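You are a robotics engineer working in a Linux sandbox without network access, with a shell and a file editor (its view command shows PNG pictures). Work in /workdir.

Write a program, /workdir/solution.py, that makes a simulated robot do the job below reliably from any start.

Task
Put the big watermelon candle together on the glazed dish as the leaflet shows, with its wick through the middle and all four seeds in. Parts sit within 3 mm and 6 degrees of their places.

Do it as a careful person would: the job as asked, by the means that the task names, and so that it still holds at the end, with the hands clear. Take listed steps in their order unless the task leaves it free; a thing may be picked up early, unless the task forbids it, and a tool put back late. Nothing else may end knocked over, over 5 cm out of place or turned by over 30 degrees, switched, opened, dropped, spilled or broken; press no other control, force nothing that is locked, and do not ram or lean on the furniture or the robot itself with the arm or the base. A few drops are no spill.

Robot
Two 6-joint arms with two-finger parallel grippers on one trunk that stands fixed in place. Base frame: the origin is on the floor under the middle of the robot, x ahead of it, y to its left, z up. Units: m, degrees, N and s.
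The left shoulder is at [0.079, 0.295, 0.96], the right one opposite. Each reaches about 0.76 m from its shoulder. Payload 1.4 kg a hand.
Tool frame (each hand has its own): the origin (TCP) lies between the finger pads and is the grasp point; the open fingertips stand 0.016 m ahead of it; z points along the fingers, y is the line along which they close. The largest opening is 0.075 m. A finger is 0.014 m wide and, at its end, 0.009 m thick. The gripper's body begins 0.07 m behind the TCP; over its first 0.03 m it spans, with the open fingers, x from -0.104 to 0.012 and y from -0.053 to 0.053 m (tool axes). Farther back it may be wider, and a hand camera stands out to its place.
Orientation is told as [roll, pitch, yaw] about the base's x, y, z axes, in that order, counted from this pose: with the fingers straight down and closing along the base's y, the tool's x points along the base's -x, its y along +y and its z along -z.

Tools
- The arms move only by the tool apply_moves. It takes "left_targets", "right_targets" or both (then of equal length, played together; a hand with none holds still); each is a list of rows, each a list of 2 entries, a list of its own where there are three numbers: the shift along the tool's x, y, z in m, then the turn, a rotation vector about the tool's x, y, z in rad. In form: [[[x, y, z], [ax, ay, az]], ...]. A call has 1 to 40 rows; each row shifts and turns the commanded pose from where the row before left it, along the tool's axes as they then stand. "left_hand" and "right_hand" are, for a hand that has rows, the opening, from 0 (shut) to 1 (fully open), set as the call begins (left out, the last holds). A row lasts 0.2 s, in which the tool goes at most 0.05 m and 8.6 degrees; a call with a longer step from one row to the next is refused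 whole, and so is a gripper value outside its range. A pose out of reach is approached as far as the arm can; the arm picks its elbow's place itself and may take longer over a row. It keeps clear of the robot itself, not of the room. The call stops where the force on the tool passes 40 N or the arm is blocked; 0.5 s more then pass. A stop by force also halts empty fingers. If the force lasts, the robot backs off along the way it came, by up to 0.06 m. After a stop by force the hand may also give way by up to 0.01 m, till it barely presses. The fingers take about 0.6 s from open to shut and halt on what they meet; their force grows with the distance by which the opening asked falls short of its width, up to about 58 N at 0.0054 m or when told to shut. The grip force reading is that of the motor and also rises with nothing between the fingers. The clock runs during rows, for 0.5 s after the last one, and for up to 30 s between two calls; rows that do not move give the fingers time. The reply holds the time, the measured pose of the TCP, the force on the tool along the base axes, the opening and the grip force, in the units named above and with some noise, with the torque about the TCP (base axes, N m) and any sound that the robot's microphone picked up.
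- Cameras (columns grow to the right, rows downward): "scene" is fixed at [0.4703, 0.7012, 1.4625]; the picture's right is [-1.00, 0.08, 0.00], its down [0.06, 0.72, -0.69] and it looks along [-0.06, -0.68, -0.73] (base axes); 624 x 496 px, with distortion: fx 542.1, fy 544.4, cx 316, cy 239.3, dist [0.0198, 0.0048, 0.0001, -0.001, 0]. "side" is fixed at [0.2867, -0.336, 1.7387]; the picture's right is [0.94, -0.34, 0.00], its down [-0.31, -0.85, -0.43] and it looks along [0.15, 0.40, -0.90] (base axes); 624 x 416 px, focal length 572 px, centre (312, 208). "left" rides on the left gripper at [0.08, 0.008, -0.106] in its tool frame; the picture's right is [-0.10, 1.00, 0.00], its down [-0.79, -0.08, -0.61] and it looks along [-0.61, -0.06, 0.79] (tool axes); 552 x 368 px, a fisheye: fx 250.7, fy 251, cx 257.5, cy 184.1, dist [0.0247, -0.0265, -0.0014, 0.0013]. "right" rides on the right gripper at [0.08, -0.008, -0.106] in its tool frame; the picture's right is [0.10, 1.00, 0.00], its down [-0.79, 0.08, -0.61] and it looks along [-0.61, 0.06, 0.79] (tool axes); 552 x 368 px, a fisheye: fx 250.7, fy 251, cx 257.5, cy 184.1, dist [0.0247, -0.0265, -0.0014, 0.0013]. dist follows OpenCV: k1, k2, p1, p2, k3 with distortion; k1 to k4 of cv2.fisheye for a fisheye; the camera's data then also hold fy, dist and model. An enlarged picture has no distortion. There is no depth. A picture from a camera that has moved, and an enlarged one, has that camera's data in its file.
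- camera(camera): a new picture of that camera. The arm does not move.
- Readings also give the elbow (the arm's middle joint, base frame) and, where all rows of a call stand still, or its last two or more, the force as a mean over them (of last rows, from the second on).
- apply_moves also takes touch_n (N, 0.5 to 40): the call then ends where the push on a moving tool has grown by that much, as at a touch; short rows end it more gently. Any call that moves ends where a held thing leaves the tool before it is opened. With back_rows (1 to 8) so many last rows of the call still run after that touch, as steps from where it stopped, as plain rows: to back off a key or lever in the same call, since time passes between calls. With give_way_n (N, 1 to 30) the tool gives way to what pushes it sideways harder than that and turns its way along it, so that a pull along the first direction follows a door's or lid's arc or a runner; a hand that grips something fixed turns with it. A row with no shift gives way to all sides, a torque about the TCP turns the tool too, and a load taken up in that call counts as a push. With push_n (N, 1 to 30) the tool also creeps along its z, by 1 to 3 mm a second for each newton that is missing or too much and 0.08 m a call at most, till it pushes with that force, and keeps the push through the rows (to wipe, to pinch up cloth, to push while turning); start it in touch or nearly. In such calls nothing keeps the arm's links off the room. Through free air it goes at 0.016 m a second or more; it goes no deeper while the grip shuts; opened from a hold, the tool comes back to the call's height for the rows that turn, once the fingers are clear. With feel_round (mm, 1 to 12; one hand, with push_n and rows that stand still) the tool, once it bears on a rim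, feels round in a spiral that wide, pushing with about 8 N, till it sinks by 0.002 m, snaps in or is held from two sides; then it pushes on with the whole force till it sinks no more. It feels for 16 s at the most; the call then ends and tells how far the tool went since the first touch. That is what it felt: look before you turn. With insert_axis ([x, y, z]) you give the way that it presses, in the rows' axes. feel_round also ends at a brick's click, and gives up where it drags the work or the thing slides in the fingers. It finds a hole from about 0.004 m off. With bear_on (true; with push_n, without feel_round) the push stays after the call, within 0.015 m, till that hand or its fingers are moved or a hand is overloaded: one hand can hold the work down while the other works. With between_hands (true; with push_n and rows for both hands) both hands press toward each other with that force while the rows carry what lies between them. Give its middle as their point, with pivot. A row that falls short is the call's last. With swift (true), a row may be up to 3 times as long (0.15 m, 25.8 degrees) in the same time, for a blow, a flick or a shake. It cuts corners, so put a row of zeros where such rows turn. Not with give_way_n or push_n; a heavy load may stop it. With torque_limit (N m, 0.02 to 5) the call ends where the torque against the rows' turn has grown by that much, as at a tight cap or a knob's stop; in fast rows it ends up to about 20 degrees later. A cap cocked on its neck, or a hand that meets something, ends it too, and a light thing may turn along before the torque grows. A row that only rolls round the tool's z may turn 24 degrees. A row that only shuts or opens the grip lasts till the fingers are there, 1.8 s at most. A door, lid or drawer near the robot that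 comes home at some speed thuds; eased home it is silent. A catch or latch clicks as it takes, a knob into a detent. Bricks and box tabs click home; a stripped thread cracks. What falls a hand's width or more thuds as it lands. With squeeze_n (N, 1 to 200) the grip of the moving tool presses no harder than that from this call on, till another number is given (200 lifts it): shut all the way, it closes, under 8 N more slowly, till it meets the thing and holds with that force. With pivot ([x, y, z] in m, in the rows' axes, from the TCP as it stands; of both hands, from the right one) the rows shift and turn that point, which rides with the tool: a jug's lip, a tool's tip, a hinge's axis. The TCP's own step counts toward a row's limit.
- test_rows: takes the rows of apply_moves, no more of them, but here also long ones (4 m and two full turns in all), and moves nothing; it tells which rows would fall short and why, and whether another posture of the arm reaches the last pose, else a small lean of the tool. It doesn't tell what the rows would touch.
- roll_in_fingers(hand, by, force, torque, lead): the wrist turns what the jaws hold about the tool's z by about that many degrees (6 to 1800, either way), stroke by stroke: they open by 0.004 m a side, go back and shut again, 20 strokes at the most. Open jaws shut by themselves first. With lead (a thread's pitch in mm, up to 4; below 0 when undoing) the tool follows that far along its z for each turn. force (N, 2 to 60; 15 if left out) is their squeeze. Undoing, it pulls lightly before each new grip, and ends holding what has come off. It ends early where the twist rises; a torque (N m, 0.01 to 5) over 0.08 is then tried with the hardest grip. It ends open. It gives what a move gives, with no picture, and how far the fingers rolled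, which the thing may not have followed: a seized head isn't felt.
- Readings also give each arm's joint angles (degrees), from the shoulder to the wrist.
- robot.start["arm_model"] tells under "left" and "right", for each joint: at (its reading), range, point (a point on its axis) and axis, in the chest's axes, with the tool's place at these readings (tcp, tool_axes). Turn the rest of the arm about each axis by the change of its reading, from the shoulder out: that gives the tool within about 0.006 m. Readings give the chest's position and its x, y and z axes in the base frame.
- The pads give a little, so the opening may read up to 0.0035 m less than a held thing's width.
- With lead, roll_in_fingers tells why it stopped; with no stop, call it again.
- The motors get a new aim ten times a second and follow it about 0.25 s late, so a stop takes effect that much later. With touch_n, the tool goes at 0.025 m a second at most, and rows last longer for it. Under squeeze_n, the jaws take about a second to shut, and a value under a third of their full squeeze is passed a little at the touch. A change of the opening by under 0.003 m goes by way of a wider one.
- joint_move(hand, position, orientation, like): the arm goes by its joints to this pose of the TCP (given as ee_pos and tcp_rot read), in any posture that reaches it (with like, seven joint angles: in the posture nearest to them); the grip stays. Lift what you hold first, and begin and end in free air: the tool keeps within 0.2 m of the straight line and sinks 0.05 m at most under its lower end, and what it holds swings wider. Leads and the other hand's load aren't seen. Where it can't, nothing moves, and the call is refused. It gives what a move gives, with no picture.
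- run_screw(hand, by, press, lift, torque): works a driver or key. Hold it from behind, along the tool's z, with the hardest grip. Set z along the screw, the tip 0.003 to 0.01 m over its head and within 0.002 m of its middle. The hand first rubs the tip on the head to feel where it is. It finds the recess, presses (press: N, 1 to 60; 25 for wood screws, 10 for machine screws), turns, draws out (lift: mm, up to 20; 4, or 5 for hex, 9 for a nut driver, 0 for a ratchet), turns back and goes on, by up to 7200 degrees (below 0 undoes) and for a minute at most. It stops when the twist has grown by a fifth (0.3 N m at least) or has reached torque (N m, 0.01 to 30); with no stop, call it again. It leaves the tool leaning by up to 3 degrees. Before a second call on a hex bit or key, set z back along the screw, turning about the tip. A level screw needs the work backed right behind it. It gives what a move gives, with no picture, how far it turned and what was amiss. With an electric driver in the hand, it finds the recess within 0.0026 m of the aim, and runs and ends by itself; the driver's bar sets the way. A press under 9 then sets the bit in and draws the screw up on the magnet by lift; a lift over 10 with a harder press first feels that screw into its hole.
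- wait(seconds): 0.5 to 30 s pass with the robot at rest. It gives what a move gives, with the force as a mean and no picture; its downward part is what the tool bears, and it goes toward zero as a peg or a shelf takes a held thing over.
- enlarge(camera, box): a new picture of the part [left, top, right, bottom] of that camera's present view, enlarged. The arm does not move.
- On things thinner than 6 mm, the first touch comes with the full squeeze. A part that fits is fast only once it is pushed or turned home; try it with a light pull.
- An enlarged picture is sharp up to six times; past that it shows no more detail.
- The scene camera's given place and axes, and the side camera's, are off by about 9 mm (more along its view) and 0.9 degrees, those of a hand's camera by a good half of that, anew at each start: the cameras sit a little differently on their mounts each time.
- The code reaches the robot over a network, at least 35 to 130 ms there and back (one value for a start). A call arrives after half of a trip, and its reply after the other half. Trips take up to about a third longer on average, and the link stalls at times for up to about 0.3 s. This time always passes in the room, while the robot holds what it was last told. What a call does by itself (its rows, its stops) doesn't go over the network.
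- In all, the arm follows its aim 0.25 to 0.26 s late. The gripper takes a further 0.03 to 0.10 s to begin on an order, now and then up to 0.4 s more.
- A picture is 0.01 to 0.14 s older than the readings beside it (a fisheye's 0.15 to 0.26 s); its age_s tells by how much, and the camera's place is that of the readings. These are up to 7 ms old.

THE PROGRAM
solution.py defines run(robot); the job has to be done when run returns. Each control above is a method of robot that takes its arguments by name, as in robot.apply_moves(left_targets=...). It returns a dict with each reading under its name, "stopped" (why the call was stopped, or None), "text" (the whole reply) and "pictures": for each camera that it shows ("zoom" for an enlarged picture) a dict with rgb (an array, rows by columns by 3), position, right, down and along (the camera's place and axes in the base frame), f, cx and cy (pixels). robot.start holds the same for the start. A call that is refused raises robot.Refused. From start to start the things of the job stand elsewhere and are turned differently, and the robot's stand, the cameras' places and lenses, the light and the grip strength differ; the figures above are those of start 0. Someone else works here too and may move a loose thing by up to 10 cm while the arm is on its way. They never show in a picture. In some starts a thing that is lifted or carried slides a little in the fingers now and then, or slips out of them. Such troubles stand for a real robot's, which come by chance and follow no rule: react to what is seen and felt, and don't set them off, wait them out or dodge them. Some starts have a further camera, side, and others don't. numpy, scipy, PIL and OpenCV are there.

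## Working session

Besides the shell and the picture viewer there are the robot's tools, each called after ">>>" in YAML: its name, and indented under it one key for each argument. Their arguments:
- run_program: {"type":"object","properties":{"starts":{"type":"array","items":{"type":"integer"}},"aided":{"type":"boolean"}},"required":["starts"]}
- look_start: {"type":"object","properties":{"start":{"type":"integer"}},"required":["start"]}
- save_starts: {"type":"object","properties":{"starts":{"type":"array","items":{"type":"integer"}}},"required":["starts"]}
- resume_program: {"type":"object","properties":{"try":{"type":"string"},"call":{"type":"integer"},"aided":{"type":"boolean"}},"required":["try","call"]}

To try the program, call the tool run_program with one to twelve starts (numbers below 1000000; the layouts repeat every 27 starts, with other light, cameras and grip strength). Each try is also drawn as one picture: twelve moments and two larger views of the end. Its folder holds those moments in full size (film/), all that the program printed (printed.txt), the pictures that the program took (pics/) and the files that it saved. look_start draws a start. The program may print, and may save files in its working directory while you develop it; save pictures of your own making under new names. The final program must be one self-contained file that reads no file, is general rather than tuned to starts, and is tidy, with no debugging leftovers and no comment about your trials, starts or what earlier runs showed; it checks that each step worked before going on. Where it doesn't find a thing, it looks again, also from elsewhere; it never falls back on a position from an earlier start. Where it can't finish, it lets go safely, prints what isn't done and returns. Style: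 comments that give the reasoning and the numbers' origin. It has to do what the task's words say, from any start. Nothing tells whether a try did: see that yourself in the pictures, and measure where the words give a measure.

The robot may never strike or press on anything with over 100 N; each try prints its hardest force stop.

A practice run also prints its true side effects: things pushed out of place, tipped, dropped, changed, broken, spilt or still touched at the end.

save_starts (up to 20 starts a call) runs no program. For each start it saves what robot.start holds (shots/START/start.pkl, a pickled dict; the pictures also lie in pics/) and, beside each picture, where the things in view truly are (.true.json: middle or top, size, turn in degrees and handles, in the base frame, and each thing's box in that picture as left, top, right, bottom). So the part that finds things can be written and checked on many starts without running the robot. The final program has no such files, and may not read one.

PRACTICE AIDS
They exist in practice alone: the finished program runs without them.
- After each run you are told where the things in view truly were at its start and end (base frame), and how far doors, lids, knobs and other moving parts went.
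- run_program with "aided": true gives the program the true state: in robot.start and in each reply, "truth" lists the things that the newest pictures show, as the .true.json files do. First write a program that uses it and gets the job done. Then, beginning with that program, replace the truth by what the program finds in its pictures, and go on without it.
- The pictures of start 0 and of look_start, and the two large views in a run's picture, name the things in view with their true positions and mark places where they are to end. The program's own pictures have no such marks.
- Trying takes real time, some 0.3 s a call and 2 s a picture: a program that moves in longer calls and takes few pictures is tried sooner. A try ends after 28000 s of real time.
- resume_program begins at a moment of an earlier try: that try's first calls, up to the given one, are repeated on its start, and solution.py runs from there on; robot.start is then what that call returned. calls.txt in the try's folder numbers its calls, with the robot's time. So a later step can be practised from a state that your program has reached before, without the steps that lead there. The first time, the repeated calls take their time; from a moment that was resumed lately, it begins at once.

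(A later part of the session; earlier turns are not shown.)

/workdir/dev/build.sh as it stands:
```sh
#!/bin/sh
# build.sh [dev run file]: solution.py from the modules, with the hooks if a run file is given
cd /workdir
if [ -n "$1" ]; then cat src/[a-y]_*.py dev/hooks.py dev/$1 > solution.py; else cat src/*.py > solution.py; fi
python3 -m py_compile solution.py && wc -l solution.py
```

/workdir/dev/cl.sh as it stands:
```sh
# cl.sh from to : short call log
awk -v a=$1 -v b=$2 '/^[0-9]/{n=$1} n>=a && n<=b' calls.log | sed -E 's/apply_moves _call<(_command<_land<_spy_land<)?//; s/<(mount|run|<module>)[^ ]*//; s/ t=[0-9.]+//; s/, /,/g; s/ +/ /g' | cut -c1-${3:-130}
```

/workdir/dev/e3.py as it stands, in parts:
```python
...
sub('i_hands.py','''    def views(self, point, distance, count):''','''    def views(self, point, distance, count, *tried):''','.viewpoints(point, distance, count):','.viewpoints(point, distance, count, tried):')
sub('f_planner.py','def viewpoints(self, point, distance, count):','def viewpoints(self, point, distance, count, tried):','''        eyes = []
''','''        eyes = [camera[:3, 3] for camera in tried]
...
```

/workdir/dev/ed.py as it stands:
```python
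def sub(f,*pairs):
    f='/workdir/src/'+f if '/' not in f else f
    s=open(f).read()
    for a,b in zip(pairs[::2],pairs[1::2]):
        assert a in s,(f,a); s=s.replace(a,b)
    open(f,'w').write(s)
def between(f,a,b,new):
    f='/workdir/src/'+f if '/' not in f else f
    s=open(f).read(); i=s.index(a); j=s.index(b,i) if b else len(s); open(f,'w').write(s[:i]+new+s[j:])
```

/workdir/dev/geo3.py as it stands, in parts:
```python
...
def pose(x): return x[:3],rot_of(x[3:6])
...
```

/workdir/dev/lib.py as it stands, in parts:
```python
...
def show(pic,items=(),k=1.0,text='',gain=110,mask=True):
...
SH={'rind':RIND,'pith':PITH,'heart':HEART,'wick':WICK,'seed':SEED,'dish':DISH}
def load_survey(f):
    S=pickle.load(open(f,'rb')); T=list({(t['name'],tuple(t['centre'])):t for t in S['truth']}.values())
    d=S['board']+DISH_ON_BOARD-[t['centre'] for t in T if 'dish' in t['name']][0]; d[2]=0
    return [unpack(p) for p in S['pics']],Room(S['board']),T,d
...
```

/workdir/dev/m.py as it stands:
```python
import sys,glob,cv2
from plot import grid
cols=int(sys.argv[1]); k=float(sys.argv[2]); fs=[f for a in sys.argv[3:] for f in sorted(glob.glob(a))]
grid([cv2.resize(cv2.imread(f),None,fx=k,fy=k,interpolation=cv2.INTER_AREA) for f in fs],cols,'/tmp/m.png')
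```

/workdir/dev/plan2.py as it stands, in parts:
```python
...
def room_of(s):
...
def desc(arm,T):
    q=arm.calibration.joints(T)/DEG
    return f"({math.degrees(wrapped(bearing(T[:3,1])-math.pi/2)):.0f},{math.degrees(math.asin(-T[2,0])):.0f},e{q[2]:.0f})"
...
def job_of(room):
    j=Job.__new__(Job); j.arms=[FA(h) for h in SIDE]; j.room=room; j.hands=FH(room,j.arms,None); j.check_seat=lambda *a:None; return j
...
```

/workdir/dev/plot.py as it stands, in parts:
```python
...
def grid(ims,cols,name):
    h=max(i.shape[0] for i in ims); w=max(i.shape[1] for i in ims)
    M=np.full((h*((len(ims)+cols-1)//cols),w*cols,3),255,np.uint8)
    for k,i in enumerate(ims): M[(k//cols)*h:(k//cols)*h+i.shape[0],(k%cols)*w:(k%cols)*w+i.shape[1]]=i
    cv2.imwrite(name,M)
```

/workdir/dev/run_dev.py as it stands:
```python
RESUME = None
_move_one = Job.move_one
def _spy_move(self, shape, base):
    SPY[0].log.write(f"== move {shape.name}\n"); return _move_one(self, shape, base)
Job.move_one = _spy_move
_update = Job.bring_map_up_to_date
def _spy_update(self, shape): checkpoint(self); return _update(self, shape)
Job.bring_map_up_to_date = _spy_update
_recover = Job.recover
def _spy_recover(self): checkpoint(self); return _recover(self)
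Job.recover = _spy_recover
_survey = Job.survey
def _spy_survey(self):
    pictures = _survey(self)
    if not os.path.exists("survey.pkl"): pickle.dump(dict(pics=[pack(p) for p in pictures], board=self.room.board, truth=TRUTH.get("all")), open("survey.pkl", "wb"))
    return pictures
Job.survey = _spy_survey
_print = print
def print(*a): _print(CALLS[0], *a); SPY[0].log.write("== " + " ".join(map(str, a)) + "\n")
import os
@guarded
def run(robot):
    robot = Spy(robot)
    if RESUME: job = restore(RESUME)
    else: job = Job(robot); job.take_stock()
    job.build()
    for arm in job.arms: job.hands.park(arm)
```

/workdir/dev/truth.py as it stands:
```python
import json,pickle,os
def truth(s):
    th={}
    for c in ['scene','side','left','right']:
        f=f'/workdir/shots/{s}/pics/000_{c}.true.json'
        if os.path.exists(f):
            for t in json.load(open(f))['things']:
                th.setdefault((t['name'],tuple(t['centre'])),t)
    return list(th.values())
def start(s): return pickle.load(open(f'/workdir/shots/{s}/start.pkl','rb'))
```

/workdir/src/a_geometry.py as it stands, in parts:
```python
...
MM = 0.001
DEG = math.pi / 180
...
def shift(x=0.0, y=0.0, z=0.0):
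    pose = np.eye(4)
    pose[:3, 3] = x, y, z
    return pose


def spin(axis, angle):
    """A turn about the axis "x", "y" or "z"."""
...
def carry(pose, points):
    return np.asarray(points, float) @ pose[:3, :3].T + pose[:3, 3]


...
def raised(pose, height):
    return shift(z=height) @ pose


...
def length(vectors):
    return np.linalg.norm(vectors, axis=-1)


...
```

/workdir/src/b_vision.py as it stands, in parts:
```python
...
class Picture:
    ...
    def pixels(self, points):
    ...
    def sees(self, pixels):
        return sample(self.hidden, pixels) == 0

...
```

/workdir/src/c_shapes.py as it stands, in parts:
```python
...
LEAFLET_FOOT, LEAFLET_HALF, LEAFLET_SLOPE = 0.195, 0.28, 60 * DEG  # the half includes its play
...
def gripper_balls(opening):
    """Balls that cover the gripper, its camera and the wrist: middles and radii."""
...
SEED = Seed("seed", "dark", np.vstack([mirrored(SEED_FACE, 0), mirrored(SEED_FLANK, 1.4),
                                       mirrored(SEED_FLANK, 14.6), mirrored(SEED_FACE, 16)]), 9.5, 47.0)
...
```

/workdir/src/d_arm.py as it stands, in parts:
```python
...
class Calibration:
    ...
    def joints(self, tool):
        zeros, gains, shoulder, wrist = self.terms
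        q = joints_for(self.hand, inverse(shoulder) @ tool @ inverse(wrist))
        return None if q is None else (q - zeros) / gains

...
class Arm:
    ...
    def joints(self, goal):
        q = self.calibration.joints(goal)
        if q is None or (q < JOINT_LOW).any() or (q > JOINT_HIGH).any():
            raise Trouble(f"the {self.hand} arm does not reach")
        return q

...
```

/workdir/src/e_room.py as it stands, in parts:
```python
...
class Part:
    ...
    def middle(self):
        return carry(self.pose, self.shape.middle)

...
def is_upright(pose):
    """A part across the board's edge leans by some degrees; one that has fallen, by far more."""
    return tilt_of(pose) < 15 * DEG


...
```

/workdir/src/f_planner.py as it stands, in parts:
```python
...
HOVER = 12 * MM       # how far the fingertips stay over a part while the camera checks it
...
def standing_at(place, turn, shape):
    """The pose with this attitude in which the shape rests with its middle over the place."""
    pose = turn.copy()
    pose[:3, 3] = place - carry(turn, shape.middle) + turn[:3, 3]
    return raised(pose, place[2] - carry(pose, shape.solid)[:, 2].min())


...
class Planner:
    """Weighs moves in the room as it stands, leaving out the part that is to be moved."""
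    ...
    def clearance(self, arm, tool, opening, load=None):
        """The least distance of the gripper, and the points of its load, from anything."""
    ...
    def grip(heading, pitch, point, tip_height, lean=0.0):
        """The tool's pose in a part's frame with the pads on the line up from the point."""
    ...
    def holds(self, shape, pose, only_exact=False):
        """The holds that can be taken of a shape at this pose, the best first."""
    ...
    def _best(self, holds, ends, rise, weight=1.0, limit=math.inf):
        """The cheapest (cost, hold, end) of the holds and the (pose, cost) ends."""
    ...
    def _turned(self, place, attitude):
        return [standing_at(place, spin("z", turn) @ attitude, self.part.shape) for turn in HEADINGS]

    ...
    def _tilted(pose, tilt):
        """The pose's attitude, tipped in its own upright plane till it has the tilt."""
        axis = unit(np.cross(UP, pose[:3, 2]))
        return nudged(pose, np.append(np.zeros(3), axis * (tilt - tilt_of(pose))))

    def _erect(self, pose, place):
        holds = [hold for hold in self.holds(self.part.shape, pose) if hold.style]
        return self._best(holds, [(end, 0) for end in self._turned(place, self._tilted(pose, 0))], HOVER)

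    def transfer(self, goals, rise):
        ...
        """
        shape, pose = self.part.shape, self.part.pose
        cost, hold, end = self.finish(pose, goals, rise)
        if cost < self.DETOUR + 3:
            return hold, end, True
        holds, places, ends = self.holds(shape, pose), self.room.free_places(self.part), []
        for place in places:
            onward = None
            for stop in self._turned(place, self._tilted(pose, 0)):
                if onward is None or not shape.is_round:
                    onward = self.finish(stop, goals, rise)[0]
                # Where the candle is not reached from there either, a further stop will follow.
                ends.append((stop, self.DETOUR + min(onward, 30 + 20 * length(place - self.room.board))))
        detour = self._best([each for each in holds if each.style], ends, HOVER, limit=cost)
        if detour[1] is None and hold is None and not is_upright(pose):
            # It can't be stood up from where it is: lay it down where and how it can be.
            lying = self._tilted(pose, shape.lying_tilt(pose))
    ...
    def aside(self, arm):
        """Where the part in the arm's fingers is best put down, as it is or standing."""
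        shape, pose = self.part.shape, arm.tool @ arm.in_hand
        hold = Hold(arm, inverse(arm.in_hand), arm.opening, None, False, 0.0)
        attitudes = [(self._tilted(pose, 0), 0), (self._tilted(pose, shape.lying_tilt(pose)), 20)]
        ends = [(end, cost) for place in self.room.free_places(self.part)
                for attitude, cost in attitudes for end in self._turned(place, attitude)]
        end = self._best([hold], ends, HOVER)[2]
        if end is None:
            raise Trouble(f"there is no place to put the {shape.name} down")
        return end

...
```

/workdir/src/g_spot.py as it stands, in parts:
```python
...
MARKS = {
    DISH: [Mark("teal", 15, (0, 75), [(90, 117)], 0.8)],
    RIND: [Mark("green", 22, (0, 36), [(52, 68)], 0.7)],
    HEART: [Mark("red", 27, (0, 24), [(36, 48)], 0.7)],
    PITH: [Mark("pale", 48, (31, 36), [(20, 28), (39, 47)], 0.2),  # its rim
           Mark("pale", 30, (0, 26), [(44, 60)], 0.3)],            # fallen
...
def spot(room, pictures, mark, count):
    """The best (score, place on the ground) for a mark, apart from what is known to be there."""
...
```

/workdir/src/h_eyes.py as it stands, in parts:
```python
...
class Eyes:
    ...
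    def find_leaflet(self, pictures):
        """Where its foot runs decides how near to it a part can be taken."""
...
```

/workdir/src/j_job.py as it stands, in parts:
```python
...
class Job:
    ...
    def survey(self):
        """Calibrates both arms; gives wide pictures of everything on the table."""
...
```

```bash
cd /workdir/dev; python3 - <<'E'
import json
for c in ['scene','side','left','right']:
    try: print(c,[t for t in json.load(open(f'/workdir/shots/22/pics/000_{c}.true.json'))['things'] if t['centre'][0]>.69])
    except Exception as e: print(e)
E
cat > p3.py <<'E'
from plan2 import *
room=room_of(22); j=job_of(room); seed=[p for p in room.parts if p.middle[0]>.69][0]
room.parts=[room.dish,seed]
for lf in (0,.01,.02):
  room.leaflet=shift(*room.board+[LEAFLET_FOOT+lf,0,-.009])
  for h in (0,90,180):
    seed.pose=standing_at(np.array([.704,.147,.73]),spin('z',h*DEG)@SEED.fallen[0],SEED)
    P=Planner(room,j.arms,seed); H=P.holds(SEED,seed.pose)
    print(lf,h,[(x.arm.hand[0],desc(x.arm,seed.pose@x.grip),round(x.cost,1),x.style) for x in H[:5]])
arm=j.arms[0]
for pitch in (30,37.5,41,45,48,52):
    T=Planner.grip(-15*DEG,pitch*DEG,np.array([.704,.147,.73]),.731); q=arm.calibration.joints(T); q2=arm.calibration.joints(raised(T,.025))
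    m,r=gripper_balls(.03); c=room.clearance(carry(T,m),P.posts)-r
    print(pitch,None if q is None else q/DEG,None if q2 is None else q2[2]/DEG,c.min()/MM,m[c.argmin()]/MM)
E
python3 p3.py
```

```text
scene [{'name': 'wax seed', 'centre': [0.704, 0.147, 0.733], 'size': [0.015, 0.008, 0.016], 'yaw': 91.0, 'tilt': 90, 'foot_top_z': [0.727, 0.74], 'box': [193, 370, 206, 382]}]
side [{'name': 'wax seed', 'centre': [0.704, 0.147, 0.733], 'size': [0.015, 0.008, 0.016], 'yaw': 91.0, 'tilt': 90, 'foot_top_z': [0.727, 0.74], 'box': [162, 248, 173, 255]}]
left [{'name': 'wax seed', 'centre': [0.704, 0.147, 0.733], 'size': [0.015, 0.008, 0.016], 'yaw': 91.0, 'tilt': 90, 'foot_top_z': [0.727, 0.74]}]
right [{'name': 'wax seed', 'centre': [0.704, 0.147, 0.733], 'size': [0.015, 0.008, 0.016], 'yaw': 91.0, 'tilt': 90, 'foot_top_z': [0.727, 0.74]}]
0 0 [('l', '(0,45,e40)', np.float64(7.3), (18, 0)), ('l', '(0,45,e39)', np.float64(9.9), None)]
0 90 [('l', '(0,45,e39)', np.float64(10.0), None)]
0 180 [('l', '(0,45,e39)', np.float64(10.0), None)]
0.01 0 [('l', '(0,45,e40)', np.float64(7.3), (18, 0)), ('l', '(0,45,e39)', np.float64(9.9), None)]
0.01 90 [('l', '(0,45,e39)', np.float64(10.0), None)]
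0.01 180 [('l', '(0,45,e39)', np.float64(10.0), None)]
0.02 0 [('l', '(0,45,e40)', np.float64(7.3), (18, 0)), ('l', '(0,45,e39)', np.float64(9.9), None)]
0.02 90 [('l', '(0,45,e39)', np.float64(10.0), None)]
0.02 180 [('l', '(0,45,e39)', np.float64(10.0), None)]
30 None None 1.204794658218684 [  3. -19.   6.]
37.5 None None 0.7494786214710218 [  3. -19.   6.]
41 [-13.18  85.04  24.78  29.22  -1.38  -1.25] 23.279207624784622 0.5215975822102275 [  3. -19.   6.]
45 [-13.14  77.33  42.9   14.81  -1.49  -1.18] 42.72543815436599 0.257055478876834 [  3. -19.   6.]
48 [-13.12  74.39  50.89   6.75  -1.57  -1.11] 51.02947689128199 -6.382600646486412 [  87.    0. -118.]
52 [-13.09  71.87  59.02  -2.87  -1.67  -1.02] 59.47137254906365 -17.17263119778498 [  87.    0. -118.]
```

```bash
cd /workdir/dev; python3 - <<'E'
from ed import *
sub('f_planner.py','''    def _erect(self, pose, place):
        holds = [hold for hold in self.holds(self.part.shape, pose) if hold.style]
        return self._best(holds, [(end, 0) for end in self._turned(place, self._tilted(pose, 0))], HOVER)
''','''    def _standing(self, pose):
        """The attitude in which the part is stood up from this pose.

        So near the ground as a seed is, the hand has room to turn by only 82 degrees; the seed
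        rights itself from 20.
        """
        return self._tilted(pose, 8 * DEG if self.part.shape is SEED and not is_upright(pose) else 0)

    def _erect(self, pose, place):
        holds = [hold for hold in self.holds(self.part.shape, pose) if hold.style]
        return self._best(holds, [(end, 0) for end in self._turned(place, self._standing(pose))], HOVER)
''','''            for stop in self._turned(place, self._tilted(pose, 0)):''','''            for stop in self._turned(place, self._standing(pose)):''',
'''attitudes = [(self._tilted(pose, 0), 0),''','''attitudes = [(self._standing(pose), 0),''')
E
export OMP_NUM_THREADS=1; python3 plan2.py 22 ; sed -i 's/22:91/22:0/' plan2.py;  python3 plan2.py 22
```

```text
22 48s ri l(45,0,e63)>(45,0,e86) pi l(0,-0,e104)>(60,-0,e67) wi l(-15,45,e51)>(-15,45,e106) he r(15,30,e99)>(15,30,e72) se l(-63,15,e61)>(-47,15,e68) se r(-35,22,e110)>(43,22,e68) se r(71,30,e46)>(43,30,e64) se l(0,45,e39)>(30,45,e58)* se r(121,-30,e79)>(-14,52,e59)* se l(-83,12,e94)>(-128,15,e64)* se l(52,23,e58)>(-47,23,e64)
22 45s ri l(45,0,e63)>(45,0,e86) pi l(0,-0,e104)>(60,-0,e67) wi l(-15,45,e51)>(-15,45,e106) he r(15,30,e99)>(15,30,e72) se l(-63,15,e61)>(-47,15,e68) se r(-35,22,e110)>(43,22,e68) se r(71,30,e46)>(43,30,e64) se l(0,45,e40)>(-60,45,e108)* se r(-60,-30,e84)>(-15,52,e57)* se l(-84,12,e94)>(-129,15,e64)* se l(51,23,e58)>(-47,23,e64)
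```

```bash
cd /workdir; sh dev/build.sh run_dev.py
```

```text
2361 solution.py
```

>>> run_program:
  starts: [9,14,22,26,15,25]
  aided: true

```text
start 9: the program ran to its end; ended at 1162 s after 461 calls; force stops 0; side effects: none; picture: runs/024_start9/film.png
truly, at the start (base frame, m): wax rind shell middle [0.535, 0.238, 0.761], turned -179.0 degrees; wax pith shell middle [0.396, 0.242, 0.763], turned 8.0 degrees; short wick middle [0.677, 0.081, 0.757], turned 174.0 degrees; wax melon heart middle [0.371, -0.153, 0.766], turned -64.0 degrees; wax seed middle [0.581, 0.066, 0.747], turned 89.0 degrees; wax seed middle [0.487, -0.175, 0.747], turned -153.0 degrees; wax seed middle [0.477, -0.241, 0.747], turned 71.0 degrees; wax seed middle [0.322, -0.327, 0.738], turned -108.0 degrees; glazed candle dish middle [0.435, 0.03, 0.749], turned -90.0 degrees; melon board middle [0.485, 0.03, 0.737], turned -90.0 degrees
truly, at the end (base frame, m): wax rind shell middle [0.435, 0.03, 0.771], turned -179.0 degrees; wax pith shell middle [0.436, 0.031, 0.78], turned 25.0 degrees; short wick middle [0.436, 0.031, 0.796], turned 53.0 degrees; wax melon heart middle [0.436, 0.031, 0.789], turned -17.0 degrees; wax seed middle [0.444, 0.015, 0.817], turned -61.0 degrees; wax seed middle [0.42, 0.023, 0.817], turned -152.0 degrees; wax seed middle [0.452, 0.04, 0.817], turned 28.0 degrees; wax seed middle [0.428, 0.047, 0.817], turned 117.0 degrees
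77   short -1.0 [-1.1  0.6 -1.   0.9  1.   1.1]
80   rind 0.92 [-0.9  0.1  0.   0.  -0.   0. ] [-0.9  0.1]
108   short 1.3 [-0.7  1.2  1.3  2.1  2.4  1.4]
111   pith 0.94 [-0.6  1.1 -0.   0.  -0.2 -0. ] [-0.3  0.6]
243   short -0.7 [ 1.4 -0.2 -0.7  0.   0.4 -0. ]
246   wick 0.95 [ 1.4 -0.1 -0.  -0.   0.   0. ] [ 1.4 -0.1]
279   short 0.5 [-0.7 -0.6  0.5 -0.7  1.3 -0.6]
282   heart 0.77 [-0.4  0.1  0.  -0.1 -0.1 -0.1] [0.5 0.2]
317   short -0.1 [-1.4 -1.  -0.1 -2.3  1.1 -0.6]
320   seed 0.93 [-0.1 -0.1 -0.   0.1 -0.1 -1.3] [-6.6 16.1]
339   short 1.6 [-0.1 -0.4  1.6 -0.5  1.6 -0. ]
342   seed 0.88 [-0.1  0.2 -0.   0.   0.  -0.3] [-14.9  -7.4]
362   short 1.0 [-1.7 -0.6  1.  -0.8  1.4 -0.4]
365   seed 0.70 [  1.3   0.1  -0.   -0.    0.  -14.5] [  9.2 -15.2]
365 the seed sits 1.3 mm off its place
392   short 2.1 [-0.3  0.5  2.1  1.2  0.6  0.4]
395   seed 0.78 [-0.   0.5 -0.  -0.1  0.   1.4] [16.6  9.5]
406 the fingers shut to 7.2 mm on the seed
456   short 0.7 [-0.4  0.6  0.7  1.3  0.6  0.1]
459   seed 0.83 [-0.2  0.2 -0.  -0.   0.   2.3] [  8.9 -14.5]

start 14: the program ran to its end; ended at 789 s after 332 calls; force stops 0; side effects: none; picture: runs/024_start14/film.png
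truly, at the start (base frame, m): wax rind shell middle [0.434, 0.28, 0.761], turned -23.0 degrees; wax pith shell middle [0.302, 0.221, 0.763], turned 1.0 degrees; short wick middle [0.53, 0.305, 0.773], turned -179.0 degrees; wax melon heart middle [0.374, -0.327, 0.755], turned -136.0 degrees; wax seed middle [0.382, 0.186, 0.747], turned 31.0 degrees; wax seed middle [0.429, -0.143, 0.747], turned 13.0 degrees; wax seed middle [0.523, -0.189, 0.747], turned 164.0 degrees; wax seed middle [0.494, -0.227, 0.747], turned -177.0 degrees; glazed candle dish middle [0.385, 0.08, 0.749], turned -90.0 degrees; melon board middle [0.435, 0.08, 0.737], turned -90.0 degrees; melon leaflet middle [0.71, 0.122, 0.863], turned -89.0 degrees
truly, at the end (base frame, m): wax rind shell middle [0.385, 0.079, 0.771], turned -24.0 degrees; wax pith shell middle [0.386, 0.079, 0.78], turned 4.0 degrees; short wick middle [0.385, 0.079, 0.796], turned -50.0 degrees; wax melon heart middle [0.386, 0.079, 0.789], turned 99.0 degrees; wax seed middle [0.401, 0.068, 0.817], turned -36.0 degrees; wax seed middle [0.397, 0.094, 0.817], turned 56.0 degrees; wax seed middle [0.375, 0.064, 0.817], turned -127.0 degrees; wax seed middle [0.371, 0.09, 0.817], turned 147.0 degrees; glazed candle dish middle [0.385, 0.08, 0.749], turned -90.0 degrees; melon board middle [0.435, 0.08, 0.737], turned -90.0 degrees
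80   short -0.9 [-0.4 -0.4 -0.9  0.6  0.9  0.4]
83   rind 0.91 [ 0.3 -0.7 -0.   0.  -0.   0. ] [ 0.3 -0.7]
110   short 0.9 [-0.9  0.3  0.9  1.8  2.5 -0.4]
113   pith 0.88 [ 0.7  0.  -0.   0.1 -0.1  0. ] [ 0.8 -0.2]
140   short -0.6 [ 0.8 -1.1 -0.6  0.5  0.7  0.1]
143   wick 0.75 [ 0.7 -1.6  0.  -0.2  0.1  0. ] [ 0.7 -1.6]
191   short 0.7 [-0.3 -0.4  0.7  1.2  2.2 -0.2]
194   heart 0.87 [ 0.2 -0.  -0.  -0.1  0.  -0.1] [ 0.9 -0.6]
234   short 2.5 [-0.6 -0.6  2.5 -0.8  0.9 -0.8]
237   seed 0.90 [ 0.1  0.3  0.  -0.   0.   0. ] [ -8.2 -15.3]
262   short 3.8 [-0.7  0.5  3.8  0.1  0.4  0.2]
272   short 0.3 [-0.8  0.9  0.3  1.   2.  -0.3]
275   seed 0.79 [-0.2 -0.1 -0.   0.   0.  -0.6] [15.5 -9.3]
300   short 2.7 [-0.2  0.3  2.7 -0.7  0.2 -0.5]
303   seed 0.60 [ 0.4 -0.5  0.  -0.   0.   1.7] [ 9.4 16.6]
307   seed 1.00 [ 0.4 -0.8  0.   0.   0.   0.3] [ 9.1 14.7]
327   short 0.5 [-0.6 -1.2  0.5 -0.8  0.6 -0.2]
330   seed 0.93 [ 0.6 -0.1  0.   0.   0.   3.3] [-13.4   9.6]

start 22: the program ran to its end; ended at 2153 s after 804 calls; force stops 0; side effects: none; picture: runs/024_start22/film.png
truly, at the start (base frame, m): wax rind shell middle [0.577, 0.239, 0.761], turned 126.0 degrees; wax pith shell middle [0.39, 0.292, 0.763], turned 95.0 degrees; short wick middle [0.67, 0.081, 0.773], turned -11.0 degrees; wax melon heart middle [0.519, -0.397, 0.757], turned -137.0 degrees; wax seed middle [0.704, 0.147, 0.733], turned 91.0 degrees; wax seed middle [0.395, -0.088, 0.747], turned 117.0 degrees; wax seed middle [0.417, -0.148, 0.747], turned 145.0 degrees; wax seed middle [0.599, -0.282, 0.747], turned 71.0 degrees; glazed candle dish middle [0.485, 0.03, 0.749], turned -90.0 degrees; melon board middle [0.535, 0.03, 0.737], turned -90.0 degrees
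truly, at the end (base frame, m): wax rind shell middle [0.485, 0.029, 0.771], turned 124.0 degrees; wax pith shell middle [0.485, 0.028, 0.78], turned 63.0 degrees; short wick middle [0.483, 0.017, 0.796], turned -88.0 degrees; wax melon heart middle [0.519, -0.397, 0.757], turned -137.0 degrees; wax seed middle [0.704, 0.147, 0.733], turned 91.0 degrees; wax seed middle [0.395, -0.088, 0.747], turned 117.0 degrees; wax seed middle [0.417, -0.148, 0.747], turned 145.0 degrees; wax seed middle [0.599, -0.282, 0.747], turned 71.0 degrees; melon board middle [0.535, 0.03, 0.737], turned -90.0 degrees; melon leaflet middle [0.822, 0.015, 0.863], turned -92.0 degrees; glazed candle dish middle [0.485, 0.03, 0.749], turned -90.0 degrees; lantern board middle [0.67, 0.0, 0.401], turned -90.0 degrees
57 the rind is no longer where it was
102   short -0.9 [-0.1  0.1 -0.9  0.5  1.1  0.2]
105   rind 0.96 [ 0.1 -0.7  0.   0.1 -0.1  0. ] [ 0.1 -0.7]
132   short 0.6 [-0.8  0.6  0.6  0.9  2.2 -1.6]
135   pith 0.91 [ 0.1 -0.9 -0.  -0.1  0.  -0. ] [ 0.3 -0.3]
167   short -2.1 [-0.9  0.6 -2.1  0.3 -0.4 -1.1]
170   wick 0.31 [-1.2 -0.9  0.1  0.  -0.   0. ] [-1.4 -2.8]
173   wick 0.29 [ 0.9 -1.5 -0.   0.1 -0.2  0. ] [ 0.7 -3.1]
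175   wick 0.14 [ 2.9 -1.8  0.  -0.   0.   0. ] [ 2.7 -3.4]
175 the wick is not seen in its place
250 the wick is not found
327 the wick is not found
391 the wick is not found
466 the wick is not found
541 the wick is not found
596 the wick is not found
668 the wick is not found
747 the wick is not found
804 the wick is not found
804 EXC Trouble('the wick could not be put in') at call 804 build:2247<run:2360<run:2317

start 26: the program ran to its end; ended at 3695 s after 1244 calls; force stops 0; side effects: none; picture: runs/024_start26/film.png
truly, at the start (base frame, m): wax rind shell middle [0.483, 0.289, 0.761], turned -74.0 degrees; wax pith shell middle [0.373, 0.406, 0.763], turned -163.0 degrees; short wick middle [0.612, 0.096, 0.773], turned 124.0 degrees; wax melon heart middle [0.581, -0.069, 0.766], turned -114.0 degrees; wax seed middle [0.644, 0.09, 0.738], turned 86.0 degrees; wax seed middle [0.459, 0.007, 0.747], turned 94.0 degrees; wax seed middle [0.479, -0.126, 0.747], turned -84.0 degrees; wax seed middle [0.521, -0.196, 0.747], turned 102.0 degrees; glazed candle dish middle [0.435, 0.13, 0.749], turned -90.0 degrees; melon board middle [0.485, 0.13, 0.737], turned -90.0 degrees
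truly, at the end (base frame, m): wax rind shell middle [0.435, 0.13, 0.771], turned -1.0 degrees; wax pith shell middle [0.436, 0.13, 0.78], turned -159.0 degrees; short wick middle [0.436, 0.13, 0.796], turned 129.0 degrees; wax melon heart middle [0.436, 0.13, 0.789], turned -84.0 degrees; wax seed middle [0.644, 0.09, 0.738], turned 86.0 degrees; wax seed middle [0.459, 0.007, 0.747], turned 94.0 degrees; wax seed middle [0.479, -0.126, 0.747], turned -84.0 degrees; wax seed middle [0.521, -0.196, 0.747], turned 102.0 degrees; glazed candle dish middle [0.435, 0.13, 0.749], turned -90.0 degrees; melon board middle [0.485, 0.13, 0.737], turned -90.0 degrees; melon leaflet middle [0.77, 0.13, 0.863], turned -90.0 degrees
73   short -0.3 [-1.6 -0.5 -0.3  0.5  0.1 -0.2]
76   rind 1.00 [-1.4 -0.1  0.  -0.   0.  -0. ] [-1.4 -0.1]
103   short 0.6 [-0.8  1.   0.6  1.7  3.   1.9]
106   pith 0.83 [-0.4  0.6 -0.  -0.1  0.  -0. ] [0.8 0.1]
136   short -0.1 [ 0.5 -0.2 -0.1  0.6  0.2 -0.2]
139   wick 0.41 [-0.4 -0.2 -0.   0.  -0.  -0. ] [-0.3 -0.3]
142   wick 0.87 [ 0.4 -0.6 -0.  -0.1  0.   0. ] [ 0.5 -0.6]
175   short -0.2 [-0.3 -0.3 -0.2 -0.7  1.2 -0.7]
178   heart 0.92 [-0.1 -0.6 -0.  -0.1  0.  -1. ] [ 0.2 -0.1]
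313 the seed is not found
416 the seed is not found
521 the seed is not found
623 the seed is not found
727 the seed is not found
832 the seed is not found
932 the seed is not found
1034 the seed is not found
1139 the seed is not found
1244 the seed is not found
1244 EXC Trouble('the seed could not be put in') at call 1244 build:2247<run:2360<run:2317

start 15: the program ran to its end; ended at 671 s after 288 calls; force stops 0; side effects: none; picture: runs/024_start15/film.png
truly, at the start (base frame, m): wax rind shell middle [0.563, 0.073, 0.761], turned 178.0 degrees; wax pith shell middle [0.327, 0.265, 0.763], turned 81.0 degrees; short wick middle [0.438, 0.262, 0.773], turned -10.0 degrees; wax melon heart middle [0.529, -0.243, 0.766], turned 40.0 degrees; wax seed middle [0.339, 0.147, 0.747], turned 59.0 degrees; wax seed middle [0.385, -0.165, 0.747], turned 0.0 degrees; wax seed middle [0.385, -0.21, 0.747], turned 0.0 degrees; wax seed middle [0.449, -0.232, 0.747], turned -18.0 degrees; glazed candle dish middle [0.385, 0.03, 0.749], turned -90.0 degrees; melon board middle [0.435, 0.03, 0.737], turned -90.0 degrees; melon leaflet middle [0.72, 0.03, 0.863], turned -90.0 degrees
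truly, at the end (base frame, m): wax rind shell middle [0.385, 0.029, 0.771], turned 176.0 degrees; wax pith shell middle [0.386, 0.03, 0.78], turned 82.0 degrees; short wick middle [0.386, 0.03, 0.796], turned -19.0 degrees; wax melon heart middle [0.386, 0.029, 0.789], turned 100.0 degrees; wax seed middle [0.375, 0.014, 0.817], turned -126.0 degrees; wax seed middle [0.37, 0.04, 0.817], turned 147.0 degrees; wax seed middle [0.401, 0.019, 0.817], turned -34.0 degrees; wax seed middle [0.395, 0.044, 0.817], turned 56.0 degrees; glazed candle dish middle [0.385, 0.03, 0.749], turned -90.0 degrees
80   short -2.1 [-0.1  0.1 -2.1  1.1  1.  -0.6]
83   rind 0.93 [ 0.5 -1.  -0.   0.  -0.   0. ] [ 0.5 -1. ]
102   short 0.7 [0.2 0.1 0.7 1.  2.3 0.2]
105   pith 0.89 [ 0.9 -0.5 -0.   0.1  0.1 -0. ] [ 1.  -0.9]
130   short -0.8 [ 0.2 -0.1 -0.8  0.3  0.6  0.1]
133   wick 0.87 [ 0.4 -0.3 -0.   0.1 -0.   0. ] [ 0.6 -0.6]
163   short 0.4 [ 0.2 -0.7  0.4 -1.2  1.1 -0.1]
166   heart 0.84 [ 1.5 -1.1 -0.  -0.1 -0.   0.2] [ 1.  -0.3]
203   short 1.9 [-0.9 -0.8  1.9 -1.3  0.6 -0.9]
206   seed 0.80 [ 0.2 -0.6  0.   0.   0.   0.4] [ 16.  -11.9]
231   short 1.2 [-1.2  0.6  1.2  1.7  0.6 -1.8]
234   seed 0.83 [ 0.   0.4 -0.   0.  -0.   2.3] [ -9.5 -14.3]
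259   short 1.7 [-0.6 -0.8  1.7 -1.8  0.9  2.4]
262   seed 0.82 [-0.3  0.1  0.  -0.1 -0.   0.1] [-13.8  10.1]
283   short 0.4 [-0.6 -0.9  0.4 -1.   1.5  0.3]
286   seed 0.67 [-0.6 -0.1  0.  -0.1 -0.  -0.3] [ 9.7 13.6]

start 25: the program ran to its end; ended at 1138 s after 464 calls; force stops 0; side effects: none; picture: runs/024_start25/film.png
truly, at the start (base frame, m): wax rind shell middle [0.623, 0.232, 0.761], turned -173.0 degrees; wax pith shell middle [0.431, 0.315, 0.763], turned 14.0 degrees; short wick middle [0.43, -0.113, 0.773], turned 123.0 degrees; wax melon heart middle [0.677, -0.085, 0.766], turned -179.0 degrees; wax seed middle [0.382, -0.084, 0.747], turned -129.0 degrees; wax seed middle [0.485, -0.165, 0.747], turned 0.0 degrees; wax seed middle [0.462, -0.2, 0.747], turned 116.0 degrees; wax seed middle [0.564, -0.315, 0.747], turned -47.0 degrees; glazed candle dish middle [0.485, 0.03, 0.749], turned -90.0 degrees; melon board middle [0.535, 0.03, 0.737], turned -90.0 degrees
truly, at the end (base frame, m): wax rind shell middle [0.486, 0.03, 0.771], turned -173.0 degrees; wax pith shell middle [0.485, 0.03, 0.78], turned 76.0 degrees; short wick middle [0.485, 0.031, 0.796], turned 3.0 degrees; wax melon heart middle [0.484, 0.031, 0.789], turned 176.0 degrees; wax seed middle [0.473, 0.044, 0.817], turned 130.0 degrees; wax seed middle [0.496, 0.017, 0.817], turned -49.0 degrees; wax seed middle [0.471, 0.019, 0.817], turned -139.0 degrees; wax seed middle [0.498, 0.043, 0.817], turned 41.0 degrees
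76   short -1.1 [-1.1  0.7 -1.1  1.1  1.6 -1. ]
79   rind 0.95 [ 0.3 -0.5  0.   0.  -0.1 -0. ] [ 0.3 -0.5]
101   short 1.2 [-0.2  0.5  1.2  1.1  2.1  0. ]
104   pith 0.91 [ 0.3 -1.1 -0.   0.1 -0.2  0. ] [ 0.5 -1. ]
141   short -1.6 [ 0.4 -0.6 -1.6  0.6 -0.   0. ]
144   wick 0.78 [ 0.8 -0.8 -0.1 -0.1 -0.   0. ] [ 0.8 -1. ]
177   short -0.2 [-0.6 -0.3 -0.2  1.  -0.1 -0.3]
180   heart 0.86 [-1.1 -0.6 -0.1 -0.   0.2 -0.1] [-1.2 -0.1]
201 the seed is not where it was seen
233   short 4.9 [ 0.4  0.   4.9 -0.8  0.8  0.3]
240   short 5.6 [ 0.8 -0.   5.6 -0.8  1.2 -0.5]
249   short 7.3 [ 0.8  0.1  7.3 -0.9  1.2  1.3]
250 the seed stops 7 mm short of its place
292   short 1.9 [-0.9  0.3  1.9  1.4  0.7  0.1]
295   seed 0.91 [ 0.3 -0.4  0.   0.   0.  -1.1] [-10.4  13.4]
344   short 1.1 [-0.8  0.5  1.1  1.4  1.9 -1.8]
347   seed 0.60 [-0.5  0.9  0.  -0.1 -0.1  7.2] [-13.9 -11.5]
351   seed 1.00 [ 0.4 -0.2  0.   0.  -0.  -0.7] [-14.3 -11. ]
374   short 0.3 [-0.5 -0.8  0.3 -0.9  0.6 -0.1]
377   seed 0.96 [ 0.6  0.4  0.  -0.   0.  -3.6] [15.  14.4]
384 the seed is not where it was seen
401 the seed is not where it was seen
459   short 1.3 [-0.7  0.3  1.3  0.6  1.  -1.4]
462   seed 0.93 [-0.2 -0.3  0.  -0.   0.   1.1] [ 10.6 -12. ]
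```

```bash
cd /workdir/runs/024_start22; sh ../../dev/cl.sh 152 172 150; cd ../../dev; python3 m.py 4 0.72 '../runs/024_start22/fit_01[5-7]*wick*.jpg' ; ls ../runs/024_start22/fit_01[5-7]*wick*.jpg | wc -l
```

```text
152 step<settle left n=12 p=[0.6646,0.0819,0.8083] F=[-3.0,1.4,0.4] w=0.018 g=0.1 
 turn 0.0 0.0 0.0 0.7 0.0 -0.7 miss -0.05 0.04 -0.11 0.05 0.03 0.08 mm [ 0.1 -0.6 0.2]
153 open_to<take<move_one<_spy_move<build left n=3 p=[0.6647,0.0819,0.8085] F=[-1.4,0.3,-0.1] w=0.0013 g=26.1 
154 step<rise left n=13 p=[0.6638,0.0825,0.8268] F=[0.9,-1.3,-0.1] w=0.0013 g=26.5 
 turn 0.0 -2.2 0.0 1.7 0.0 -0.1 miss -0.00 0.07 0.05 0.14 0.03 -0.05 mm [-0.8 0.4 -1.5]
155 enlarge zoom<take<move_one<_spy_move<build 
156 glide<_travel left n=9 p=[0.6656,0.0826,0.909] F=[-0.4,0.2,-0.1] w=0.0013 g=25.8 
 turn 0.1 -4.0 -9.8 13.7 -0.1 0.0 miss 0.02 -0.37 -0.43 0.19 0.03 0.01 mm [ 1.2 -0.2 6.5]
157 glide<_travel left n=20 p=[0.4896,0.0296,0.903] F=[-2.3,0.3,-1.5] w=0.0013 g=26.7 
 turn -2.1 -16.8 25.6 18.3 -45.7 -62.4 miss -0.07 -0.21 0.04 0.06 0.06 -0.02 mm [-0.4 -0.3 1.4]
158 glide<_travel left n=7 p=[0.4897,0.0304,0.8807] F=[3.4,-0.5,-0.6] w=0.0013 g=26.7 
 turn 0.0 1.2 2.9 -4.0 -0.1 0.0 miss 0.03 0.17 -0.10 0.18 0.10 0.04 mm [-0.1 0.6 -1.2]
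159 enlarge zoom<_line_up<put<move_one<_spy_move<build 
160 step<settle left n=13 p=[0.4912,0.0309,0.8805] F=[-0.4,0.0,-0.3] w=0.0012 g=25.5 
 turn 0.0 0.0 0.0 0.0 0.7 -0.9 miss -0.02 0.01 -0.06 0.04 0.13 -0.35 mm [0.5 0.1 0. ]
161 step<settle left n=12 p=[0.4908,0.031,0.8806] F=[-2.0,0.5,-0.3] w=0.0012 g=25.7 
 turn 0.0 0.0 0.0 0.0 0.0 0.7 miss 0.02 -0.01 -0.00 0.00 -0.01 -0.12 mm [0.2 0.1 0.1]
162 step<settle left n=18 p=[0.4911,0.0303,0.8404] F=[0.6,-1.2,-1.1] w=0.0012 g=25.6 
 turn 0.0 2.6 5.5 -8.8 0.0 0.8 miss -0.07 0.09 -0.45 0.40 0.08 -0.15 mm [ 0.6 -0.6 1.1]
163 enlarge zoom<_line_up<put<move_one<_spy_move<build 
164 step<settle left n=22 p=[0.4912,0.0314,0.8389] F=[0.5,-0.1,-0.1] w=0.0012 g=25.6 
 turn 4.0 -1.2 9.6 -15.5 -13.0 3.9 miss -0.01 0.00 0.07 -0.37 0.04 0.44 mm [ 0.5 -0.3 0.1]
165 step<reaches left n=13 p=[0.491,0.0311,0.8336] F=[0.5,-0.1,-0.5] w=0.0012 g=25.7 
 turn 0.0 1.0 0.0 0.0 -0.4 -2.5 miss -0.05 -0.27 0.00 0.00 0.17 0.13 mm [ 0.5 -0.3 1.9]
166 sink<_lower left n=10 p=[0.4892,0.0315,0.8273] F=[1.3,-0.3,-0.1] w=0.0012 g=25.6 
 turn 0.0 1.1 0.0 0.0 0.0 0.0 miss -0.02 -0.34 0.00 -0.01 -0.02 0.04 mm [ 0.6 -0.5 2.8]
167 sink<_lower left n=10 p=[0.4891,0.0315,0.8268] F=[-2.5,2.0,2.3] w=0.0012 g=25.3 
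 turn 0.0 1.1 0.0 0.0 0.0 0.0 miss -0.00 -1.02 -0.02 0.01 -0.02 -0.00 mm [ 2.4 -0.9 8.6]
== short -2.1 [-0.9 0.6 -2.1 0.3 -0.4 -1.1]
168 open_to<withdraw<let_go<put<move_one left n=3 p=[0.4892,0.0315,0.8268] F=[-1.1,0.9,1.1] w=0.0099 g=0.0 
169 step<rise left n=14 p=[0.4876,0.0328,0.8518] F=[0.5,0.2,-0.7] w=0.0099 g=0.1 
 turn 0.0 -3.7 0.0 2.3 0.3 1.2 miss -0.00 0.14 -0.04 0.47 0.12 -0.04 mm [-1.3 0.7 -1.8]
170 enlarge zoom<check_seat<move_one<_spy_move<build 
== wick 0.31 [-1.2 -0.9 0.1 0. -0. 0. ] [-1.4 -2.8]
171 open_to<views<check_seat<move_one<_spy_move left n=3 p=[0.4877,0.0328,0.8518] F=[0.6,0.2,0.0] w=0.0748 g=0.1 
172 glide<_travel left n=16 p=[0.4779,0.0484,0.8932] F=[0.3,-0.5,-1.0] w=0.0748 g=0.0 
 turn -12.2 8.2 -36.9 45.1 46.5 27.3 miss -0.06 0.21 -0.55 0.16 -0.04 -0.06 mm [ 0.9 -1.2 0.8]
8
```

View /tmp/m.png

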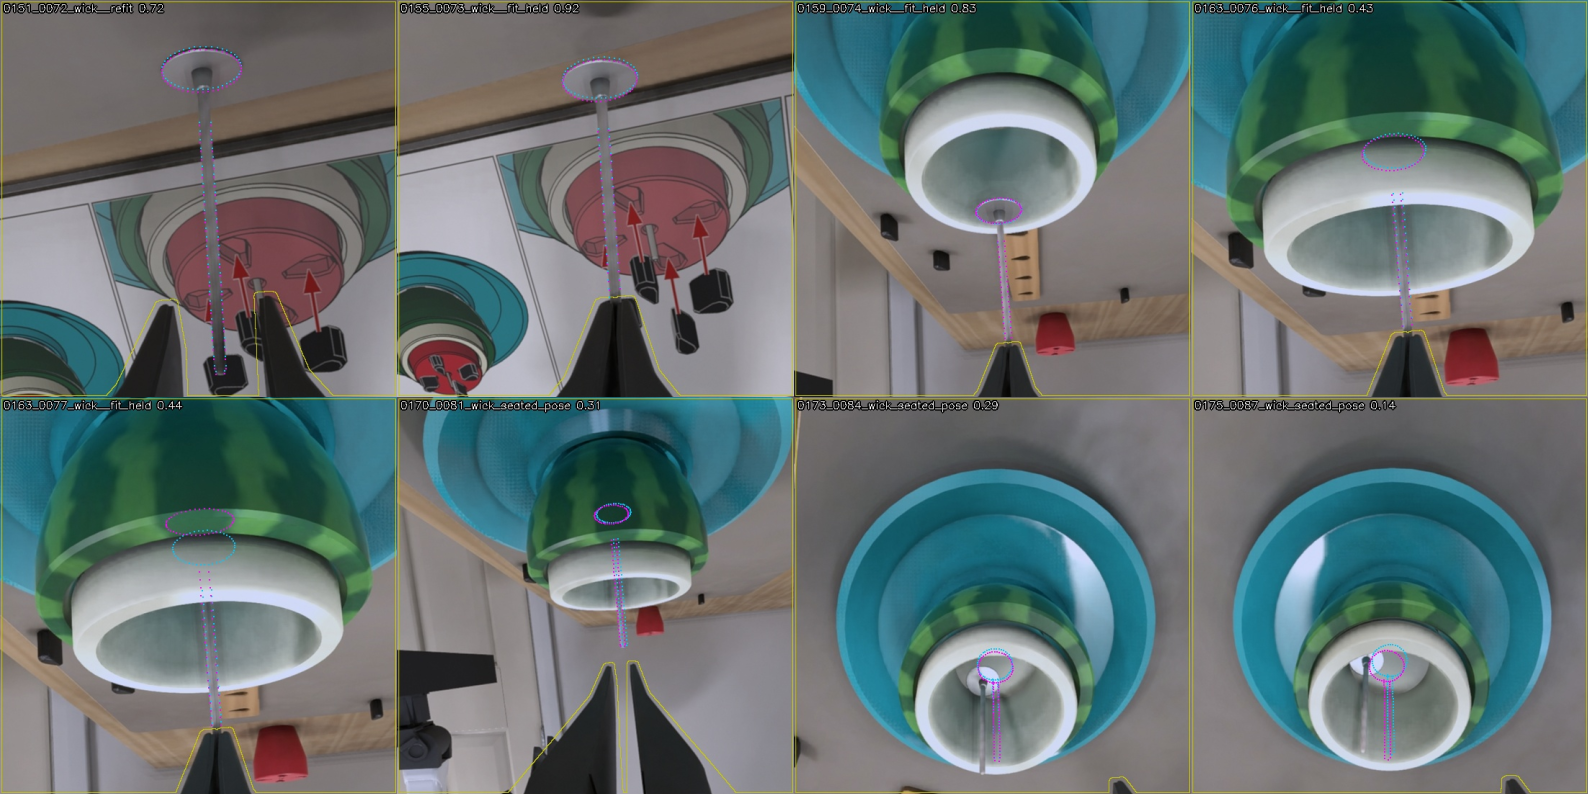

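```bash
cd /workdir/dev; grep -n "seed_recognise\|seed_" ../runs/024_start26/fits.log | awk '{print $1,$4,$6,$(NF-2),$(NF-1),$NF}' | sort -u -t_ -k1,1 | head -5; cat > s9.py <<'E'
from lib import *
pics,room,T,d=load_survey('../runs/024_start26/survey.pkl')
print(d/MM,room.board)
for t in T:
    k=[k for k in ('rind','pith','heart') if k in t['name']]
    if k: room.parts.append(Part(SH[k[0]],shift(*np.array(t['centre'])+d)@shift(z=-SH[k[0]].height/2)))
Eyes(room).find_leaflet(pics); print(room.leaflet[:3,3])
P=np.array([.644,.09,.738])+d
print(spot(room,pics,MARKS[SEED][0],8),P)
ims=[]
for p in pics:
    uv=p.pixels(P)
    if p.sees(uv[None])[0]:
        im=show(p,(),1,gain=150); im=cv2.resize(cv2.getRectSubPix(im,(60,60),tuple(uv.tolist())),(200,200),interpolation=cv2.INTER_CUBIC); cv2.putText(im,f'{length(P-p.eye):.2f}',(4,14),0,.45,(255,255,255),1); ims.append(im)
grid(ims,8,'/tmp/m.png')
E
python3 s9.py; ls ../runs/024_start26/fit_0[12]*seed_recognise.jpg
```

```text
1000:0293_1000_seed_recognise 0.38 130 91.2 742. ]
1001:0293_1001_seed_recognise 0.40 127 [630.1 80.4 743.1]
1002:0293_1002_seed_recognise 0.39 127 [630.2 80.3 743.1]
1003:0293_1003_seed_recognise 0.46 127 80.8 743. ]
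1004:0293_1004_seed_recognise 0.46 127 80.8 743. ]
[-7.59 -2.91  0.  ] [0.48 0.13 0.74]
[0.67 0.13 0.73]
[(np.float64(1.060979560038567), array([0.45, 0.  , 0.74])), (np.float64(1.0281913945481402), array([ 0.47, -0.13,  0.74])), (np.float64(1.0190583484419866), array([ 0.51, -0.2 ,  0.74])), (np.float64(0.9694100137034861), array([0.64, 0.09, 0.73])), (np.float64(0.5474121897618967), array([0.63, 0.08, 0.74])), (np.float64(0.4197770300308047), array([ 0.29, -0.02,  0.73])), (np.float64(0.3694857772753847), array([ 0.29, -0.04,  0.73])), (np.float64(0.35077856640229754), array([0.41, 0.05, 0.74]))] [0.64 0.09 0.74]
../runs/024_start26/fit_0184_0099_seed_recognise.jpg
../runs/024_start26/fit_0187_0160_seed_recognise.jpg
../runs/024_start26/fit_0190_0221_seed_recognise.jpg
../runs/024_start26/fit_0194_0282_seed_recognise.jpg
../runs/024_start26/fit_0197_0343_seed_recognise.jpg
../runs/024_start26/fit_0210_0408_seed_recognise.jpg
../runs/024_start26/fit_0215_0469_seed_recognise.jpg
../runs/024_start26/fit_0220_0530_seed_recognise.jpg
../runs/024_start26/fit_0224_0591_seed_recognise.jpg
../runs/024_start26/fit_0229_0652_seed_recognise.jpg
../runs/024_start26/fit_0234_0713_seed_recognise.jpg
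../runs/024_start26/fit_0239_0774_seed_recognise.jpg
../runs/024_start26/fit_0243_0835_seed_recognise.jpg
../runs/024_start26/fit_0246_0896_seed_recognise.jpg
../runs/024_start26/fit_0290_0975_seed_recognise.jpg
../runs/024_start26/fit_0293_1036_seed_recognise.jpg
../runs/024_start26/fit_0297_1097_seed_recognise.jpg
```

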